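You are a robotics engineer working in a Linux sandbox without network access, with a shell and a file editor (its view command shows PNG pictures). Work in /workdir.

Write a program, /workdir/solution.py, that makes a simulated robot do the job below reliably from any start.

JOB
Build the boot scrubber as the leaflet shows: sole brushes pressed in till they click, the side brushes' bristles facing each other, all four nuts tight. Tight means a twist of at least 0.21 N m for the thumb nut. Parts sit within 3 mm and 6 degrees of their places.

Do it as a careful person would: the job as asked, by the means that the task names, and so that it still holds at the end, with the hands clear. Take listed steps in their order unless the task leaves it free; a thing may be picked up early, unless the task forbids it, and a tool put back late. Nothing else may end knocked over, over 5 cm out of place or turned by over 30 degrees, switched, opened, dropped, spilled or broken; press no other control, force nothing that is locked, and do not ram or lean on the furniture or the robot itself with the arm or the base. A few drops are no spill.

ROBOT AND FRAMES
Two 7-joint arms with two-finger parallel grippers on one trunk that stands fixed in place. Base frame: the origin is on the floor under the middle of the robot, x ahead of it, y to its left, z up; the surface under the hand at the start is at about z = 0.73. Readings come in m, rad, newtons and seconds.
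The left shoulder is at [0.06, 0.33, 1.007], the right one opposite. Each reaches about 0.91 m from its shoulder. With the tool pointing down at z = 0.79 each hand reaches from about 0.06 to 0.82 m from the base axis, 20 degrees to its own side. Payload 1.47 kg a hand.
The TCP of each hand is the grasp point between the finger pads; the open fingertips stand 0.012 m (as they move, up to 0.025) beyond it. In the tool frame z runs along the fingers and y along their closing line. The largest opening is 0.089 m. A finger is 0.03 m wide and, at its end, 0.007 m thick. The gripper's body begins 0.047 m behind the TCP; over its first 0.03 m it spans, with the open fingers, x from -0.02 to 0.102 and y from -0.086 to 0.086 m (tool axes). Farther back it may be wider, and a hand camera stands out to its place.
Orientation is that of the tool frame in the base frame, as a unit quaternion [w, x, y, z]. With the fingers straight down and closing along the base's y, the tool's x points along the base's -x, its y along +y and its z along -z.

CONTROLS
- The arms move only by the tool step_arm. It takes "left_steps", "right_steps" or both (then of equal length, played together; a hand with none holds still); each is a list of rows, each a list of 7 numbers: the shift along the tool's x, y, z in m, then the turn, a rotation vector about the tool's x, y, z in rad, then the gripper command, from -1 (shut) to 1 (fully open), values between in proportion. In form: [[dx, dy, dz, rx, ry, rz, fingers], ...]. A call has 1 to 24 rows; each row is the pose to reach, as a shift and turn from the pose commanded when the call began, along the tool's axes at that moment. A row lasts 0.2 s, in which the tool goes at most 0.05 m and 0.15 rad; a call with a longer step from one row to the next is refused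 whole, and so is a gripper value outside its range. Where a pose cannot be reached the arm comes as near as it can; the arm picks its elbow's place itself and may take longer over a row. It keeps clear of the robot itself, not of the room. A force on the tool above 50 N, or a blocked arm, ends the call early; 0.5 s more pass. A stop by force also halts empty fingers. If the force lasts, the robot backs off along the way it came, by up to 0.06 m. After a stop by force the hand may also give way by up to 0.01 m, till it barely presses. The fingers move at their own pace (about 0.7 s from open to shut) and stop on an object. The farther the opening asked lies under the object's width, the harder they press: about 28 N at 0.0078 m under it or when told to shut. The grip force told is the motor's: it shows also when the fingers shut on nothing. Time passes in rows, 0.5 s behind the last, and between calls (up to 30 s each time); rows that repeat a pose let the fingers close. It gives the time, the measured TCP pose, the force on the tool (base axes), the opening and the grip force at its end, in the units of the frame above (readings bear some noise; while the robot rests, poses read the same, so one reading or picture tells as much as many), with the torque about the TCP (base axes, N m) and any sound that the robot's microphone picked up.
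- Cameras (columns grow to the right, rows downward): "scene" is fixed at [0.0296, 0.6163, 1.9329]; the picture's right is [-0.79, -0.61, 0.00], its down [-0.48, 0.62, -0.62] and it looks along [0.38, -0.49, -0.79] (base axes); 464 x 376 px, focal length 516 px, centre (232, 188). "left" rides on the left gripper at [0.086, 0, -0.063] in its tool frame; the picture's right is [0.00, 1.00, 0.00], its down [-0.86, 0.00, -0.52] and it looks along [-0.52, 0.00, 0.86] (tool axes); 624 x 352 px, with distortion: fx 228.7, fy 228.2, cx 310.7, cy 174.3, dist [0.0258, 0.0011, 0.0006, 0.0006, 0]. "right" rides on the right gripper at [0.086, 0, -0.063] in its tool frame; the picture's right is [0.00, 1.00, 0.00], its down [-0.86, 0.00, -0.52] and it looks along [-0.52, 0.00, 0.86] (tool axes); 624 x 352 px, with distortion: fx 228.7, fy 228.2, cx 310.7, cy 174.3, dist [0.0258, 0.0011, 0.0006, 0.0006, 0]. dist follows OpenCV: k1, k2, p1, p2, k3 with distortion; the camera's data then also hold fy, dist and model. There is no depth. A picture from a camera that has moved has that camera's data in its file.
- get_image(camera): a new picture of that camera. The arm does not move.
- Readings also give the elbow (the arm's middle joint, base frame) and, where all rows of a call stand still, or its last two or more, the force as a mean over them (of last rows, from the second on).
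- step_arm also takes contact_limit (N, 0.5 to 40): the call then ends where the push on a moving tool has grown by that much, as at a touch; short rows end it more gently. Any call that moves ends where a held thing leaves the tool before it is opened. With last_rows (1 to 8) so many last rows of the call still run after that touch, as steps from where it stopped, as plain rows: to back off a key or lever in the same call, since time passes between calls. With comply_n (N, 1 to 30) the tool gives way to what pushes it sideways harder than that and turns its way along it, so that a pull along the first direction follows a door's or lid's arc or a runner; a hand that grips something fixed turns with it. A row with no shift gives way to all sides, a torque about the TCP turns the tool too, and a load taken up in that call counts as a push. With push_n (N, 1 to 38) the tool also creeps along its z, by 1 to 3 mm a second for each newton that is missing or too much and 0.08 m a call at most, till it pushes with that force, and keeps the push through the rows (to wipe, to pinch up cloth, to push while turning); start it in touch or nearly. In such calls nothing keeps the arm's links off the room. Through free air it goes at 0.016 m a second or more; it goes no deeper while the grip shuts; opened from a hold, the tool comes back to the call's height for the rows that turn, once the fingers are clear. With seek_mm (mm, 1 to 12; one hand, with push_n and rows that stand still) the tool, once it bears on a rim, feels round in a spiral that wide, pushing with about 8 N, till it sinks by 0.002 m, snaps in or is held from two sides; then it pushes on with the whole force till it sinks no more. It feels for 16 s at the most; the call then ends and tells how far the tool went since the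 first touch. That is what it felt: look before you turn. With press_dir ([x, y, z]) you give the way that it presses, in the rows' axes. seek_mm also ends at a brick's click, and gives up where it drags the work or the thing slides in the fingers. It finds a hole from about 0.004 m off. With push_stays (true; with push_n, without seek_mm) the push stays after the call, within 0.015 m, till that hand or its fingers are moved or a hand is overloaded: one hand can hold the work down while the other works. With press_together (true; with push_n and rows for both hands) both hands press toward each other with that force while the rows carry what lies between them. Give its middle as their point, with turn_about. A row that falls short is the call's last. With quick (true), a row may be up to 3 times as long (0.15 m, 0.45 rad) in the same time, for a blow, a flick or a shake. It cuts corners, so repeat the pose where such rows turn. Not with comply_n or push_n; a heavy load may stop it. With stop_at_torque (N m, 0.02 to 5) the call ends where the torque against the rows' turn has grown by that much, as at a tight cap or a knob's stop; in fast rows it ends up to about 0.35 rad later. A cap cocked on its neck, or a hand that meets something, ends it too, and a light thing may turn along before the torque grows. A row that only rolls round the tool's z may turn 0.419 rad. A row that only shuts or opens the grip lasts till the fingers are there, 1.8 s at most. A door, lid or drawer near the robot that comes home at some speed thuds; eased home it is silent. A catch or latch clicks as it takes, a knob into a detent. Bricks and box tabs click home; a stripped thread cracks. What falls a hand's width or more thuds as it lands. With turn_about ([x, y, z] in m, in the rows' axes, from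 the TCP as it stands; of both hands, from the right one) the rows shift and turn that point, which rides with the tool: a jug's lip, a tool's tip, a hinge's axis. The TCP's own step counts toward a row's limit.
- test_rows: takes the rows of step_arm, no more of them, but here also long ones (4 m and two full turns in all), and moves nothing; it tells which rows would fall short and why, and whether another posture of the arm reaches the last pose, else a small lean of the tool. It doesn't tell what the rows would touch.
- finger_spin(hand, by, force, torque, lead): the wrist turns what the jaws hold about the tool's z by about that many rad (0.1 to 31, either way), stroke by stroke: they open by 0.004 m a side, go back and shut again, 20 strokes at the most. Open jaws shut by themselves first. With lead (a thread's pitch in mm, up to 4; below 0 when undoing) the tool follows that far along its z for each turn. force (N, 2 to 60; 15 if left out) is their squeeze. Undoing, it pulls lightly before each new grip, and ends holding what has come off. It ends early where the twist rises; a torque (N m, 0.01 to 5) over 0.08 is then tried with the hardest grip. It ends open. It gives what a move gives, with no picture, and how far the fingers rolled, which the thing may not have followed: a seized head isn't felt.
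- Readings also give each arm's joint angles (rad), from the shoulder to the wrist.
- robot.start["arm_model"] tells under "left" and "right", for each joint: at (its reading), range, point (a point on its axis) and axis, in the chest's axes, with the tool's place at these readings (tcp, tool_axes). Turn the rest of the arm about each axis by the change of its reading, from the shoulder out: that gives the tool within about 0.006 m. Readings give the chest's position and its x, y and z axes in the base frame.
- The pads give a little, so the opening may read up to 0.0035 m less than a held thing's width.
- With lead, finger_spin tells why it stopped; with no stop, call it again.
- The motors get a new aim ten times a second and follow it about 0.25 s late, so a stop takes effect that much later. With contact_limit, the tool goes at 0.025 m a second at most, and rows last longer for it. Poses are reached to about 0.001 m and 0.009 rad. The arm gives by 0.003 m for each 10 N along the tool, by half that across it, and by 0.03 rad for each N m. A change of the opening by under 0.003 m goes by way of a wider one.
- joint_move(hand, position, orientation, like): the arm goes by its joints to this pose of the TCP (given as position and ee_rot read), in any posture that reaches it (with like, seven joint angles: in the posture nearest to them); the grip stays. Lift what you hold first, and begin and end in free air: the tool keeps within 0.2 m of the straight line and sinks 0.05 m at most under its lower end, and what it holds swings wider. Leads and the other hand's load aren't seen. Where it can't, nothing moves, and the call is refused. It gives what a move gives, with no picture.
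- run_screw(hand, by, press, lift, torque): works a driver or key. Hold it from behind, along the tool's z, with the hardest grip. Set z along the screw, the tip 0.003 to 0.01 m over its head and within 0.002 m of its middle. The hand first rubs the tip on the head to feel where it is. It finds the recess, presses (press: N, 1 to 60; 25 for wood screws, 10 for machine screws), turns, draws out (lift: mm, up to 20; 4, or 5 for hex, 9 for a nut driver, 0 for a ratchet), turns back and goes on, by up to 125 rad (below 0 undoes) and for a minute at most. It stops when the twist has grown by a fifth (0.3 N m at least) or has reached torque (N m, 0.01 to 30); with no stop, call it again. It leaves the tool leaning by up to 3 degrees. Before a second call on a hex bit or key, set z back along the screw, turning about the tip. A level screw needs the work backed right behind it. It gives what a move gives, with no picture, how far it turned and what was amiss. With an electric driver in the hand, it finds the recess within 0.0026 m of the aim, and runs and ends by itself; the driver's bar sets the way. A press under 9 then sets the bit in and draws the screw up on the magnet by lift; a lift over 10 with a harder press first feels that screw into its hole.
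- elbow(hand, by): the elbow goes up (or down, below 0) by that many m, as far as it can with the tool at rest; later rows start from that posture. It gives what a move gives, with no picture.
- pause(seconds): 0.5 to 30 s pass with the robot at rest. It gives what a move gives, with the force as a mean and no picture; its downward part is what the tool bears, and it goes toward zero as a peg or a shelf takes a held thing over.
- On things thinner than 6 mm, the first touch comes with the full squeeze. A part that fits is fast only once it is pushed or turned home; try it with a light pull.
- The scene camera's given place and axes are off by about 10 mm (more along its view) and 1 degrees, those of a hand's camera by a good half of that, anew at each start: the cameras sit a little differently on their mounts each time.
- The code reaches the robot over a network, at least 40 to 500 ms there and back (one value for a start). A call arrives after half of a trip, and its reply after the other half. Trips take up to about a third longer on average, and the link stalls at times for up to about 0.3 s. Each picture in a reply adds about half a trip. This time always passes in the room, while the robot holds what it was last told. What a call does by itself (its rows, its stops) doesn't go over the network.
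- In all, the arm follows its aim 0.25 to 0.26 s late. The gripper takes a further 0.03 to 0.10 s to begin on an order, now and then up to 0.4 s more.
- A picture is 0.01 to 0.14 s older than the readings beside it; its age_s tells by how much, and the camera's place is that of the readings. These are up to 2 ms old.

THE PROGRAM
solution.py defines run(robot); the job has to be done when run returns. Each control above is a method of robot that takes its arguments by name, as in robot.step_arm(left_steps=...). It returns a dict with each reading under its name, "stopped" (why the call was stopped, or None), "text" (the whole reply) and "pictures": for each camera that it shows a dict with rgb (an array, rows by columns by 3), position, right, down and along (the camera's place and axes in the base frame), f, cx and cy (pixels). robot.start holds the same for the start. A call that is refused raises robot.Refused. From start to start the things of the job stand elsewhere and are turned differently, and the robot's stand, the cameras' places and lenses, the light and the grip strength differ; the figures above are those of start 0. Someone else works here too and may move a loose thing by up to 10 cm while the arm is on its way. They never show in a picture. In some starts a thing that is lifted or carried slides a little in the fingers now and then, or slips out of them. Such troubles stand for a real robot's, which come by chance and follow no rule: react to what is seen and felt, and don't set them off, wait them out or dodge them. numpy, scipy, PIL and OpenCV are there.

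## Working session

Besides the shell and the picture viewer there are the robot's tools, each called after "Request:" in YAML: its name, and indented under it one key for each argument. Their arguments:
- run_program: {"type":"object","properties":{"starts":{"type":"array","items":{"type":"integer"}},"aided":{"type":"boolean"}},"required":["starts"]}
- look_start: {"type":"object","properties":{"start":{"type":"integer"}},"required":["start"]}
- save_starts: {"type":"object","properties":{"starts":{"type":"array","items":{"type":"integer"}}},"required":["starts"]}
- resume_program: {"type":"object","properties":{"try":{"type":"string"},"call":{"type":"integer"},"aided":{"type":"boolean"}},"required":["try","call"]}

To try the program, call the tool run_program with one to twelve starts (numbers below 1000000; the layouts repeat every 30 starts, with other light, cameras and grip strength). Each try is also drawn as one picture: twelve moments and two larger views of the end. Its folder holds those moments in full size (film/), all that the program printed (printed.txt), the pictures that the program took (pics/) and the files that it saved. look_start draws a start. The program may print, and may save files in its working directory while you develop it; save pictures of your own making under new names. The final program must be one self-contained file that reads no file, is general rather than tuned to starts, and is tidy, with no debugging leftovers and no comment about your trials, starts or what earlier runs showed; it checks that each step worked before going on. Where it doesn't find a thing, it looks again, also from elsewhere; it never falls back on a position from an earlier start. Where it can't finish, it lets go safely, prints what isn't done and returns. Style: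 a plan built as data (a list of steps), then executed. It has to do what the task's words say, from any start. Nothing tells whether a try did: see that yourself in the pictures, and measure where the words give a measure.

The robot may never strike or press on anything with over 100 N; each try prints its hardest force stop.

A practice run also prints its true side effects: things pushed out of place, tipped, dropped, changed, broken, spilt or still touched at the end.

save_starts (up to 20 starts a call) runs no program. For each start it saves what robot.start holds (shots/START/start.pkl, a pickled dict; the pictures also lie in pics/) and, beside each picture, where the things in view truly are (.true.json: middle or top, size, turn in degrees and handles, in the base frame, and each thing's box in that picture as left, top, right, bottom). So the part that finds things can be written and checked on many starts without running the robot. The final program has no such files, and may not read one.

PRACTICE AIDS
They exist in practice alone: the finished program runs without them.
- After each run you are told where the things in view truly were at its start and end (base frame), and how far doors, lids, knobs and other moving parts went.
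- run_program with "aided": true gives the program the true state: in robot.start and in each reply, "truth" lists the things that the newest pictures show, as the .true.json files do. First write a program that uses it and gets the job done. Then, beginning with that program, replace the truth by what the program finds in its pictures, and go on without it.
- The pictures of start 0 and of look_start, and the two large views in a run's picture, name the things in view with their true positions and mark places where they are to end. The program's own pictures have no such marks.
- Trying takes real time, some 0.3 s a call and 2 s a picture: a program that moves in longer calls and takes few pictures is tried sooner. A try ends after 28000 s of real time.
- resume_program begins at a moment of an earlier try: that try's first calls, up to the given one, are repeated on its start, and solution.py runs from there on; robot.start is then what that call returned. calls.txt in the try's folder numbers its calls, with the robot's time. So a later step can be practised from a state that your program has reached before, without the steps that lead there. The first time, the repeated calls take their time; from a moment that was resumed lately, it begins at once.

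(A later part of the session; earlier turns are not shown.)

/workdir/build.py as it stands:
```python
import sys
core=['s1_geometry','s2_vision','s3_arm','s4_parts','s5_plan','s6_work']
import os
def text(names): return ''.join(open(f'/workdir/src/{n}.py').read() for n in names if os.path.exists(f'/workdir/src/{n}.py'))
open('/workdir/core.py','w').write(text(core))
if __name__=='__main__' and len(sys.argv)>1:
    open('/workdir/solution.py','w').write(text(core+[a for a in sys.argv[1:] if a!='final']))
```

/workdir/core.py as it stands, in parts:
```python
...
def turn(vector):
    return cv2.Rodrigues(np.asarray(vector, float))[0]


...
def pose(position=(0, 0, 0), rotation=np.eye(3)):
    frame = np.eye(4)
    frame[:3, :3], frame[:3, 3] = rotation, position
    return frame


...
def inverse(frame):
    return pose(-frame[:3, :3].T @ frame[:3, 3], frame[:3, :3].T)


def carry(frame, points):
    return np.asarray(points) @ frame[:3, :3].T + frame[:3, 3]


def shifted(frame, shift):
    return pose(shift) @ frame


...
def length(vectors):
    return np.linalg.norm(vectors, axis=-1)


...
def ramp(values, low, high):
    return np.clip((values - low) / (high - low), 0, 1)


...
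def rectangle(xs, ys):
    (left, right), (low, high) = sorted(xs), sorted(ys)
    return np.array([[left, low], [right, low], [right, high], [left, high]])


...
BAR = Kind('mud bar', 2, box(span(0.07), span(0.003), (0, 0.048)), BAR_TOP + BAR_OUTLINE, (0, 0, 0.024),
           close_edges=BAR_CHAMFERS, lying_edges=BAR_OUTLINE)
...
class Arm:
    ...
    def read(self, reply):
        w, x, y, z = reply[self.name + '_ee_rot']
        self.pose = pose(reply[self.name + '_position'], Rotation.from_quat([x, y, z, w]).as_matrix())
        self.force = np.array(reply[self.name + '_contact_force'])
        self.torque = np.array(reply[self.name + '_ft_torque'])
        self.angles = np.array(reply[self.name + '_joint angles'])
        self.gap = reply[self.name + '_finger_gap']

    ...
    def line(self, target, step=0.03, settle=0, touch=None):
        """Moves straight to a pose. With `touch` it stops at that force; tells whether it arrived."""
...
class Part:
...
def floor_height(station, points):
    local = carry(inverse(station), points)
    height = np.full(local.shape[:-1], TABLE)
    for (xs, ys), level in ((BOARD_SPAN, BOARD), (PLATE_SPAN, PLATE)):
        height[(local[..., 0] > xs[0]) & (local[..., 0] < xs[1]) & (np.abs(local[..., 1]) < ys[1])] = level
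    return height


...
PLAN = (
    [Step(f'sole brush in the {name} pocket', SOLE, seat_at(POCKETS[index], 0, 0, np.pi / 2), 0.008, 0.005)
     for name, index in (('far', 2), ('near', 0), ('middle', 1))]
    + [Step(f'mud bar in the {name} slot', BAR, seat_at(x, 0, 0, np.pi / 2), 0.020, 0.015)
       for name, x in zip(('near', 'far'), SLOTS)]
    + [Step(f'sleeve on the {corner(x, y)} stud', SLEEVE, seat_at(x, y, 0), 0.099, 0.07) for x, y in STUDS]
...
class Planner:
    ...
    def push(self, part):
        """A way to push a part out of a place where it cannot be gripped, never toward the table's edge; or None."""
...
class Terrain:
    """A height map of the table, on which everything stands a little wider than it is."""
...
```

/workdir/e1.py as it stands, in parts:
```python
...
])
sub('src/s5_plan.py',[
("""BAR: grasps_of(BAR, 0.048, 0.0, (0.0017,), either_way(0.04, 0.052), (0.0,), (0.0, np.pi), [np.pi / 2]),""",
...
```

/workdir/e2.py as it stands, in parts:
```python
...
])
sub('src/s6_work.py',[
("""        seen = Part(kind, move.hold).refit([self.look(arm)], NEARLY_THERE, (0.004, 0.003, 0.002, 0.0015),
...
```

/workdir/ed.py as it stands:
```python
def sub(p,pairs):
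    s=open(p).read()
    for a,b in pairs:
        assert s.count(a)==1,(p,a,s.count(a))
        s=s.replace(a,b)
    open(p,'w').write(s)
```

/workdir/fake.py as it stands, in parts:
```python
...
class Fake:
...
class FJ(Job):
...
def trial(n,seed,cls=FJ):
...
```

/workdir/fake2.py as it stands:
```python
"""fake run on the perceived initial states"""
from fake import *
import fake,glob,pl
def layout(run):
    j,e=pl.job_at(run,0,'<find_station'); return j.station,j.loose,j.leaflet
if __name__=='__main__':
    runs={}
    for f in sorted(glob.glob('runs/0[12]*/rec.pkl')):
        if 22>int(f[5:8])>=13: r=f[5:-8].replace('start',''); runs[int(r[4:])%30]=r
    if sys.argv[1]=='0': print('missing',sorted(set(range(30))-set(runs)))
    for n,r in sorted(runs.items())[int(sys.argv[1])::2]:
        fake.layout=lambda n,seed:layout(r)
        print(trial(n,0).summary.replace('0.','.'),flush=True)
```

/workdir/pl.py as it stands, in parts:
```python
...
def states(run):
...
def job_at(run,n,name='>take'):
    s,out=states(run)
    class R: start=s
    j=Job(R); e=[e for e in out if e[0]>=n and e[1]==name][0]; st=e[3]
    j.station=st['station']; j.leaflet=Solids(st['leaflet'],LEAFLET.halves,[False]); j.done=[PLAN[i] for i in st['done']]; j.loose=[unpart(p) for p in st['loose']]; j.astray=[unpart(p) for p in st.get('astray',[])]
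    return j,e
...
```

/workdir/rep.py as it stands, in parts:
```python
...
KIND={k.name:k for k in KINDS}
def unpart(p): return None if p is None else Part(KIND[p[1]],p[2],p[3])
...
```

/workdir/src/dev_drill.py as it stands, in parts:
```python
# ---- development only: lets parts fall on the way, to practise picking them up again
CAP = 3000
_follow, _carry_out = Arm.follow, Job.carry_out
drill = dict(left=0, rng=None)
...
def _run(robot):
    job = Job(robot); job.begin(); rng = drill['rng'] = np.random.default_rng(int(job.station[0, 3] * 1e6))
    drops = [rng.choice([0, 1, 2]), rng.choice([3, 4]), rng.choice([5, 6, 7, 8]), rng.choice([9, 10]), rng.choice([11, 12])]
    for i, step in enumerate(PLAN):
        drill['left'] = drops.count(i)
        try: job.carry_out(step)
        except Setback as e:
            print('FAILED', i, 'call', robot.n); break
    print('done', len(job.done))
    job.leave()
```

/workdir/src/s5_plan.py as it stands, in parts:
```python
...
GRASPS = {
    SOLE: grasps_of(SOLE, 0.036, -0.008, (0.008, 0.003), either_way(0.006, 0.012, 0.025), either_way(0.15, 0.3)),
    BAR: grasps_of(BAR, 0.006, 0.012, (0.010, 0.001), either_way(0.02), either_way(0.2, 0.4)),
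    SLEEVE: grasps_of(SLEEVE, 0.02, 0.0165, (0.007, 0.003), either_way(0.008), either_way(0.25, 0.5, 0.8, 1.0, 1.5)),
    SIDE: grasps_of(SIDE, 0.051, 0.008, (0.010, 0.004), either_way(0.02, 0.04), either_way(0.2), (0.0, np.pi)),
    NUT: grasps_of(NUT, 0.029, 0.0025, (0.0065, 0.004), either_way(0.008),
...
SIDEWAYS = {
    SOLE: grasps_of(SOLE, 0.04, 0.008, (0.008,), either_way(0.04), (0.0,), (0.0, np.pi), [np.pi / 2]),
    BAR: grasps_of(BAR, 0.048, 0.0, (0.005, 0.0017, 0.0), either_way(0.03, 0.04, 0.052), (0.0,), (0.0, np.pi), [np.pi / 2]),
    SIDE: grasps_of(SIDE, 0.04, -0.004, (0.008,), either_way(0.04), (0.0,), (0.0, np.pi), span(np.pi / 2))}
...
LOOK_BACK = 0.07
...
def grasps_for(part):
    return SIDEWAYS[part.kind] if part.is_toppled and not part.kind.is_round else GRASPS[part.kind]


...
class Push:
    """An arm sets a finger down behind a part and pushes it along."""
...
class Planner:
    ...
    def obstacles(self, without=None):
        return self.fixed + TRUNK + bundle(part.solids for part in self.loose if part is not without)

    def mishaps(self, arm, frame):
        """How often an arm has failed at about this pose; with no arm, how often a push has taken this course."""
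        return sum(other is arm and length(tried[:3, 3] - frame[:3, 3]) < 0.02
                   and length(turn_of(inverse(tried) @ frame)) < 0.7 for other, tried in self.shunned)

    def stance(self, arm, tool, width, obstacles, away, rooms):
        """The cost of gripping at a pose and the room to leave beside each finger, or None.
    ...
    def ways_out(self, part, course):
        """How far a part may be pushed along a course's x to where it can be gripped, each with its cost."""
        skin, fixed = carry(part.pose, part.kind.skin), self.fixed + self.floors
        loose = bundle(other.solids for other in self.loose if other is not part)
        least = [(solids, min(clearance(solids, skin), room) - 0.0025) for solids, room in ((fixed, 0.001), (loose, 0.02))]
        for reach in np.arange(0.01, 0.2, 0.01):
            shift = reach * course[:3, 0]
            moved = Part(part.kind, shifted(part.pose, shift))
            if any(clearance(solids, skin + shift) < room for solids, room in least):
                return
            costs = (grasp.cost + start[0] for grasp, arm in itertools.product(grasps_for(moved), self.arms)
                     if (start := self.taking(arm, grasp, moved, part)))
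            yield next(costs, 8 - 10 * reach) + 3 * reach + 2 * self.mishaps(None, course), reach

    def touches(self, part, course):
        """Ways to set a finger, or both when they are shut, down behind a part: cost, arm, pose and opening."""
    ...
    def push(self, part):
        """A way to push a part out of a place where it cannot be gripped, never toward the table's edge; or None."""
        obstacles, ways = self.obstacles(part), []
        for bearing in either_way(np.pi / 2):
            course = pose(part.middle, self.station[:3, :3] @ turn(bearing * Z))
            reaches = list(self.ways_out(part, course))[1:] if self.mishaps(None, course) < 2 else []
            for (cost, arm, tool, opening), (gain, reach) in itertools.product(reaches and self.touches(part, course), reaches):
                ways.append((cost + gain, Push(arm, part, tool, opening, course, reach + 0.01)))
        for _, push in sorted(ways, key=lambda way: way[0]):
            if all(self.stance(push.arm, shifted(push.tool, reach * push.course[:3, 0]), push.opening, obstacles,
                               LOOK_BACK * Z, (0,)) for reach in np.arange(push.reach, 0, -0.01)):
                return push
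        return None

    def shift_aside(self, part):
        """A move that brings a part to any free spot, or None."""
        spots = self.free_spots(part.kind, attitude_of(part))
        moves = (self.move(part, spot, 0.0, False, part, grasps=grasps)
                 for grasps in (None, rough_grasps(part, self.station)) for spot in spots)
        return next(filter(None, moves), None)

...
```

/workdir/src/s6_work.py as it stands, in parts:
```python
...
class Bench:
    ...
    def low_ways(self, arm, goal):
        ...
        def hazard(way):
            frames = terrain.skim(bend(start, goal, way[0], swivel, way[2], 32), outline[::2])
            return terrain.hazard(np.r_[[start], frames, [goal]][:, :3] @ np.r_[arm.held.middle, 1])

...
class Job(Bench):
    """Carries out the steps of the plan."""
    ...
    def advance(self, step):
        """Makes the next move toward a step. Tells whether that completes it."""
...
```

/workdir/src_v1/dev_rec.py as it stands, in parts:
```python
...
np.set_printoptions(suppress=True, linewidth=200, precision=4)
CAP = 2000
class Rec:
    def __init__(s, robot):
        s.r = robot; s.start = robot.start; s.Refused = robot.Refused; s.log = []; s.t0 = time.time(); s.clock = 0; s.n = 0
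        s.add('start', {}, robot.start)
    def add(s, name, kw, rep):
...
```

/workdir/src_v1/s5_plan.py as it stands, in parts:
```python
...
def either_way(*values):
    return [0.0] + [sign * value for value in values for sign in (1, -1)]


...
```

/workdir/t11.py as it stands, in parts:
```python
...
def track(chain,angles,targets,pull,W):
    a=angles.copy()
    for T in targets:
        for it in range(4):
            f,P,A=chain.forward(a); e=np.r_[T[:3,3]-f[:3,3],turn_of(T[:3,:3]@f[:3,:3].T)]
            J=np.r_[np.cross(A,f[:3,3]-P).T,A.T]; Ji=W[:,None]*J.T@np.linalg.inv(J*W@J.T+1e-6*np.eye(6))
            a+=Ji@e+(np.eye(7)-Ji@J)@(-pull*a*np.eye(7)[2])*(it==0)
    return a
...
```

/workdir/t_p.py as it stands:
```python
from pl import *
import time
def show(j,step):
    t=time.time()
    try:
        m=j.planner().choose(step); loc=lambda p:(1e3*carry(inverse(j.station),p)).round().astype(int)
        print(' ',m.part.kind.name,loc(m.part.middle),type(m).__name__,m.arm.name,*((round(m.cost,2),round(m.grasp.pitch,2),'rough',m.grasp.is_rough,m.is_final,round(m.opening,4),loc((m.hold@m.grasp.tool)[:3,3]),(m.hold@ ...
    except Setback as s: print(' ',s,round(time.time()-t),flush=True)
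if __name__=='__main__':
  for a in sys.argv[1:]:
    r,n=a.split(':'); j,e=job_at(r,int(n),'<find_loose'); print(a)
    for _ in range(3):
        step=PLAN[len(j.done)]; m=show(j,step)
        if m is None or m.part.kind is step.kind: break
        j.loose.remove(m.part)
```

```bash
cd /workdir; export OMP_NUM_THREADS=1 OPENBLAS_NUM_THREADS=1; tail -n 3 f0.txt f1.txt | cut -c1-170; pkill -f t_p.py; cat > e.py <<'EOF'
from ed import sub
s=open('src/s5_plan.py').read()
a=s.index("        obstacles, ways = self.obstacles(part), []\n"); b=s.index("    def shift_aside(self")
s=s[:a]+'''        obstacles, best, limit = self.obstacles(part), None, np.inf
        for bearing in either_way(np.pi / 2):
            course = pose(part.middle, self.station[:3, :3] @ turn(bearing * Z))
            ways = list(self.ways_out(part, course)) if self.mishaps(None, course) < 2 else []
            for cost, arm, tool, opening in sorted(ways and self.touches(part, course), key=lambda touch: touch[0]):
                for extra, reach in ways:
                    if cost + min(ways)[0] >= limit or not self.stance(
                            arm, shifted(tool, reach * course[:3, 0]), opening, obstacles, LOOK_BACK * Z, (0,)):
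                        break
                    if cost + extra < limit:
                        best, limit = Push(arm, part, tool, opening, course, reach), cost + extra
        return best

'''+s[b:]
open('src/s5_plan.py','w').write(s)
sub('src/s5_plan.py', [
('''        """How far a part may be pushed along a course's x to where it can be gripped, each with its cost."""''',
 '''        """The cost and the reach of pushes along a course; those cost least after which the part can be gripped."""'''),
('''        for reach in np.arange(0.01, 0.2, 0.01):
            shift = reach * course[:3, 0]
''','''        for reach in np.arange(0.02, 0.21, 0.015):
            shift = (reach - 0.008) * course[:3, 0]
'''),
('''    return SIDEWAYS[part.kind] if part.is_toppled and not part.kind.is_round else GRASPS[part.kind]
''','''    sideways = SIDEWAYS.get(part.kind, []) if part.tilt > 0.6 else []
    return sorted(GRASPS[part.kind] + sideways, key=lambda grasp: grasp.cost)
'''),
])
EOF
python e.py; (python t_p.py 024_215:192 024_229:637 024_238:200  024_227:409 024_215:498 021_183:300 > f0.txt 2>&1 &); sleep 4; cat t_route.py | cut -c1-200
```

```text
==> f0.txt <==
  mud bar [162 -27 740] Push right way [0. 1.] reach 0.09 open 0 [ 162 -120  760] [[-1.0, 0.0, 0.0], [-0.0, 0.0, -1.0]] 6s
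024_215:498
  mud bar [-94 -42 769] Push left way [ 0. -1.] reach 0.12 open 0.05 [-128   51  786] [[1.0, 0.0, -0.0], [-0.0, -0.0, -1.0]] 62s

==> f1.txt <==
  thumb nut [102 -15 767] Push right way [ 0. -1.] reach 0.06 open 0.086 [150  19 774] [[1.0, 0.0, -0.0], [-0.0, 0.0, -1.0]] 177s
021_183:300
  mud bar [102 -12 774] Push left way [ 0. -1.] reach 0.14 open 0.03 [106 101 801] [[-0.0, 1.0, -0.0], [-0.0, -0.0, -1.0]] 82s
from fake import *
import sys
class J(FJ):
    def swing(s,arm,target):
        try: return Job.swing(s,arm,target)
        except Setback:
            print('from',arm.aim[:3,3],'z',arm.aim[:3,2],'to',target[:3,3],'z',target[:3,2],'x',target[:3,0],'station',s.station[:3,3],'held',bool(arm.held))
            obstacles={'trunk':TRUNK,'floor':FLOORS.at(s.station),'walls':WALLS.at(s.station),'leaf':s.leaflet,'clut':s.clutter(),'other':bundle(o.solids() for o in s.arms if o is not arm)}
            print(' end rooms',{k:round(clearance(o,carry(target,arm.outline())),3) for k,o in obstacles.items()})
            for route in s.routes(arm,target):
                P=[arm.chain.solve(f) for f in route]
                if any(p is None for p in P): print('  unreachable'); continue
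                P=[arm.angles]+P; worst=(1,)
                for i,(a,b) in enumerate(itertools.pairwise(P)):
                    for u in np.linspace(0,1,30):
                        f=arm.chain.forward(a+(b-a)*u)[0]
                        for k,o in obstacles.items(): worst=min(worst,(round(clearance(o,carry(f,arm.outline())),3),k,i,round(u,2)))
                print('  ',len(route),worst,'q7',[round(p[6],1) for p in P])
            raise
for a in sys.argv[1:]: print(trial(int(a),0,J).summary)
```

```bash
cd /workdir; export OMP_NUM_THREADS=1 OPENBLAS_NUM_THREADS=1; cat > t_paths.py <<'EOF'
from fake2 import *
def hazard_w(w):
    def hazard(self, track):
        cells = self.cells(track)
        near_edge = ramp(carry(inverse(self.station), track)[:, 0], -0.02, -0.22)
        on_others = self.heights[cells] > self.floor[cells] + 0.012
        loc=carry(inverse(self.station), track)
        inside=ramp(np.abs(loc[:,0]),.15,.12)*ramp(np.abs(loc[:,1]),.09,.06)
        harm = (track[:, 2] - self.floor[cells]) * (1 + 3 * near_edge + 2 * on_others + w*inside)
        return length(np.diff(track, axis=0)) @ (harm[1:] + harm[:-1])
    return hazard
rows=[]
for w in (0,4):
    Terrain.hazard=hazard_w(w); ims=[]
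    for r in ('024_229','024_227','023_1060'):
        fake.layout=lambda n,seed:layout(r); j=trial(int(r[4:])%30,0); print(j.summary[-60:],[round(sum(length(np.diff(t,axis=0))),2) for t in j.tracks][5:],flush=True)
        im=np.full((300,500,3),255,'u1'); px=lambda p:(int(250-500*p[1]),int(130-500*p[0]))
        cv2.rectangle(im,px((.145,.44)),px((-.215,-.44)),(200,120,0)); cv2.rectangle(im,px((.135,.12)),px((-.135,-.12)),(0,160,0)); cv2.line(im,px((-.25,.5)),px((-.25,-.5)),(0,0,0))
        for t,o in zip(j.tracks,[o for o in j.out if o!='HIGH']):
            c={'so':(0,100,150),'mu':(120,120,120),'sl':(255,0,0),'si':(0,0,0),'th':(0,0,255)}[o[:2]]
            cv2.polylines(im,[np.array([px(p) for p in carry(inverse(j.station),np.array(t))])],False,c,1,cv2.LINE_AA)
        ims.append(im)
    rows.append(np.hstack(ims))
cv2.imwrite('v/a.png',np.vstack(rows))
EOF
python t_paths.py | sed 's/np.float64//g'; cat f0.txt | cut -c1-170
```

```text
1.2 siR0.2 siR0.2 thR0.0 thL0.0 thR0.0 thR0.0  sw52 el11 18s [(0.29), (0.22), (0.74), (0.76), (0.58), (0.32), (0.74), (0.35), (0.26), (0.61)]
0.4 thR0.2 thR0.8 thR2.3>thR0.0 thL3.2>thL0.0  sw53 el13 49s [(0.34), (0.23), (0.4), (0.5), (0.6), (0.4), (0.79), (0.73), (0.41), (0.74), (0.57), (0.43)]
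iR0.2 thR0.3 thR0.2 thL1.0 thL2.7>HIGH thL0.0  sw51 el12 41s [(0.31), (0.2), (0.56), (0.85), (0.56), (0.32), (0.71), (0.82), (0.36), (0.12), (0.27)]
1.2 siR0.2 siR0.2 thR0.0 thL0.0 thR0.0 thR0.0  sw52 el10 17s [(0.29), (0.22), (0.86), (0.65), (0.58), (0.32), (0.9), (0.43), (0.26), (0.61)]
0.4 thR0.2 thR0.8 thR2.3>thR0.0 thL3.2>thL0.0  sw53 el13 45s [(0.34), (0.23), (0.59), (0.5), (0.6), (0.4), (0.79), (0.73), (0.41), (0.74), (0.57), (0.43)]
iR0.2 thR0.3 thR0.2 thL1.0 thL2.7>HIGH thL0.0  sw51 el11 41s [(0.31), (0.2), (0.76), (0.79), (0.55), (0.32), (0.94), (0.73), (0.36), (0.12), (0.27)]
024_215:192
  thumb nut [-108 -155  750] Move right 0.0 0.0 rough False False 0.053 [-108 -155  771] [[-0.86, 0.5, -0.0], [0.0, -0.0, -1.0]] 3s
  mud bar [-90 -37 774] Push left way [ 0. -1.] reach 0.11 open 0.086 [-142   56  781] [[1.0, 0.0, -0.0], [-0.0, -0.0, -1.0]] 83s
024_229:637
  thumb nut [102 -15 767] Push right way [ 0. -1.] reach 0.05 open 0.086 [150  19 774] [[1.0, 0.0, -0.0], [-0.0, 0.0, -1.0]] 123s
024_238:200
  mud bar [-105  -20  771] Move left 2.19 0.2 rough False True 0.017 [-136  -24  788] [[0.49, 0.09, 0.87], [0.85, 0.19, -0.5]] 2s
024_227:409
  sleeve [ 34 -37 762] Push left way [-0. -1.] reach 0.08 open 0.05 [  0   9 779] [[1.0, -0.0, -0.0], [-0.0, 0.0, -1.0]] 88s
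024_215:498
  mud bar [-94 -42 769] Push left way [ 0. -1.] reach 0.11 open 0.05 [-128   51  786] [[1.0, 0.0, -0.0], [-0.0, -0.0, -1.0]] 55s
021_183:300
  mud bar [102 -12 774] Push left way [ 0. -1.] reach 0.14 open 0.03 [106 101 801] [[-0.0, 1.0, -0.0], [-0.0, -0.0, -1.0]] 81s
```

View /workdir/v/a.png

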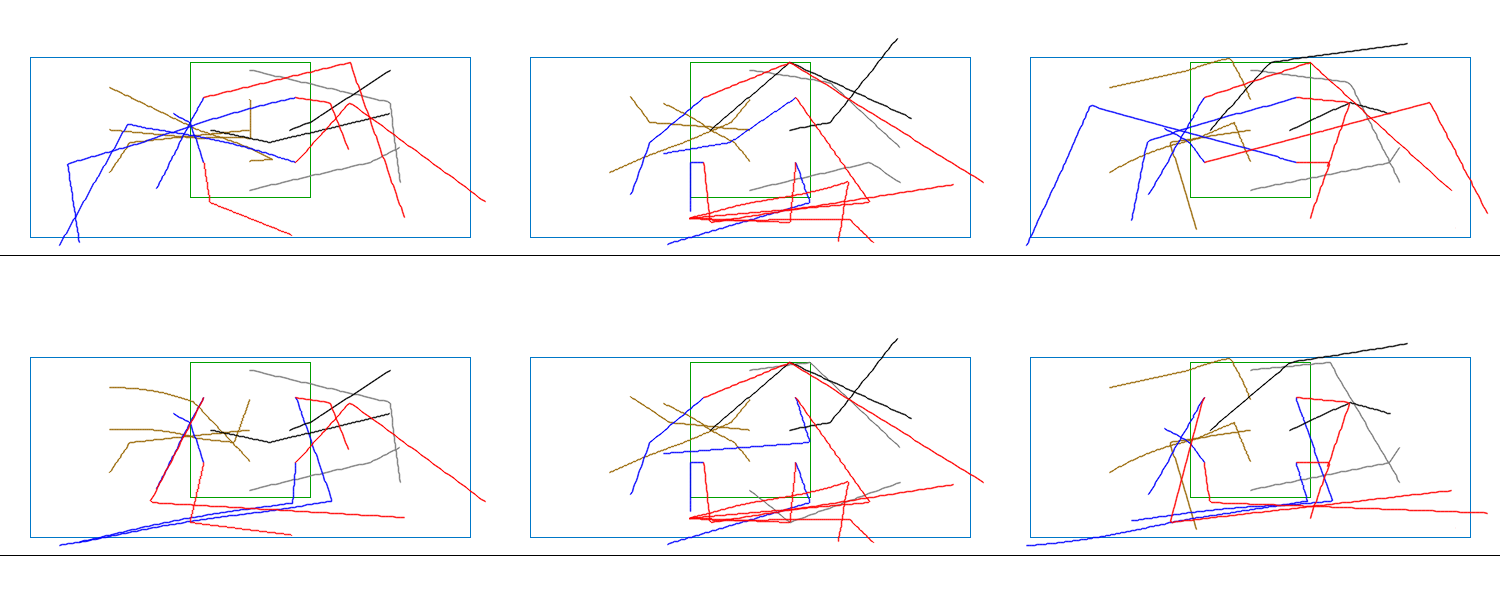

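```bash
cd /workdir; export OMP_NUM_THREADS=1 OPENBLAS_NUM_THREADS=1; cat > t.py <<'EOF'
from pl import *
import glob
R={'sleeve':[],'thumb nut':[]}
for f in sorted(glob.glob('runs/02[0134]*/rec.pkl')+glob.glob('runs/019*/rec.pkl')):
    r=f[5:-8].replace('start',''); s,out=states(r); drop=None
    for n,name,arg,st in out:
        if name=='!bring' and ('slipped' in arg or 'dropped' in arg):
            a=[a for a in st['arms'] if a['held']][0]; drop=Part(KIND[a['held'][1]],a['pose']@a['held'][2]); old=[unpart(p) for p in st['loose']]
        if name=='<find_loose' and drop:
            if drop.kind.name in R:
                new=[q for q in map(unpart,st['loose']) if q.kind is drop.kind and all(length(q.middle-o.middle)>.005 for o in old)]
                h=carry(drop.pose,drop.kind.skin)[:,2].min()-floor_height(st['station'],drop.middle)
                R[drop.kind.name].append((round(1e3*h),min([(round(1e3*length((q.middle-drop.middle)[:2])),round(np.degrees(q.tilt))) for q in new],default=None)))
            drop=None
for k,v in R.items(): print(k,sorted(v,key=lambda e:e[0]))
EOF
timeout 100 python t.py | sed 's/), (/ | /g; s/[()]//g'
```

```text
sleeve [11, 26, 0 | 11, 29, 0 | 11, 21, 0 | 12, 23, 0 | 12, 7, 0 | 12, 5, 0 | 12, 14, 0 | 13, 23, 0 | 16, 15, 0 | 16, 16, 0 | 17, 19, 0 | 17, 6, 0 | 17, 28, 0 | 17, 20, 0 | 17, 22, 0 | 17, 6, 0 | 17, 28, 0 | 17, 15, 0 | 21, 10, 0 | 22, 1, 0 | 27, 26, 90 | 27, 27, 0 | 27, 38, 90 | 28, 29, 0 | 36, 27, 90 | 57, 24, 13 | 58, 26, 90 | 69, 40, 90 | 110, 19, 0 | 111, 20, 0 | 111, 24, 0 | 111, 22, 0 | 115, 101, 90 | 116, 18, 90 | 116, 10, 0 | 116, 10, 0 | 116, 44, 90 | 116, 28, 0 | 116, 34, 90 | 116, 52, 90 | 117, 19, 0]
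thumb nut [11, 29, 0 | 12, 32, 0 | 12, 8, 0 | 12, 20, 0 | 12, 8, 0 | 13, 31, 0 | 13, 12, 0 | 14, 19, 0 | 16, 22, 0 | 16, 22, 0 | 16, 26, 0 | 17, 26, 0 | 19, 24, 0 | 19, 8, 0 | 19, 24, 0 | 22, 18, 0 | 23, 27, 13 | 24, 9, 0 | 26, 12, 0 | 27, 24, 0 | 27, 29, 0 | 27, 13, 16 | 29, 5, 90 | 30, 1, 0 | 31, 28, 0 | 31, 17, 0 | 51, 41, 0 | 54, 11, 0 | 68, 30, 0 | 69, 22, 0 | 93, None | 94, 86, 180 | 97, 34, 130 | 98, 37, 73 | 102, 17, 43 | 109, 578, 4 | 112, 71, 155 | 112, 18, 3 | 115, 16, 1 | 116, 22, 36 | 116, 112, 90 | 116, 65, 180]
```

```bash
cd /workdir; export OMP_NUM_THREADS=1 OPENBLAS_NUM_THREADS=1; cat > e.py <<'EOF'
from ed import sub
sub('src/s6_work.py', [
('''    def hazard(self, track):
        """How badly a part would fare if it fell on this track: from a height, near the edge, onto others."""
        cells = self.cells(track)
        near_edge = ramp(carry(inverse(self.station), track)[:, 0], -0.02, -0.22)
        on_others = self.heights[cells] > self.floor[cells] + 0.012
        harm = (track[:, 2] - self.floor[cells]) * (1 + 3 * near_edge + 2 * on_others)
''','''    def hazard(self, track, is_small):
        """How badly a part would fare if it fell on this track: from a height, near the edge, onto or between others."""
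        cells, (x, y, _) = self.cells(track), carry(inverse(self.station), track).T
        near_edge = ramp(x, -0.02, -0.22)
        on_others = self.heights[cells] > self.floor[cells] + 0.012
        over_gaps = is_small * ramp(np.abs(x), 0.15, 0.12) * ramp(np.abs(y), 0.09, 0.06)
        harm = (track[:, 2] - self.floor[cells]) * (1 + 3 * near_edge + 2 * on_others + 4 * over_gaps)
'''),
("@ np.r_[arm.held.middle, 1])","@ np.r_[arm.held.middle, 1], arm.held.kind.is_round)")])
sub('src/dev_drill.py', [("drops = [rng.choice([0, 1, 2]), rng.choice([3, 4]), rng.choice([5, 6, 7, 8]), rng.choice([9, 10]), rng.choice([11, 12])]","drops = [rng.choice([3, 4]), rng.choice([7, 8]), 11]"),
("enumerate(PLAN):","enumerate(PLAN[:12]):"),("CAP = 3000","CAP = 2000\n_hazard = Terrain.hazard\nTerrain.hazard = lambda self, track, is_small: _hazard(self, track, is_small and not drill['left'])\n_push_out = Job.push_out\nJob.push_out = lambda self, push: print('push', push.part.kind.name, self.robot.n) or _push_out(self, push)")])
EOF
python e.py; python build.py dev_rec dev_nospin dev_drill; python - <<'EOF'
from fake import *
import pl
j0,e=pl.job_at('024_222',223,'<find_loose')
r=Fake(12); j=FJ(r); r.job=j; j.out=[]; j.tracks=[]; r.width=0; r.doing='x'
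j.station,j.loose,j.leaflet,j.done=j0.station,j0.loose,j0.leaflet,j0.done
print(j.advance(PLAN[4]),[p.middle for p in j.astray],r.notes); j.done=PLAN[:7]; j.loose=[p for p in j.loose if p.kind is not BAR]; print(j.advance(PLAN[7]),j.out)
EOF
```

```text
False [array([0.7278, 0.009 , 0.7405])] []
True ['slR0.5']
```

```bash
cd /workdir; cp -r src src_v9; python build.py dev_rec dev_nospin dev_drill; grep -c push_out solution.py
```

```text
5
```

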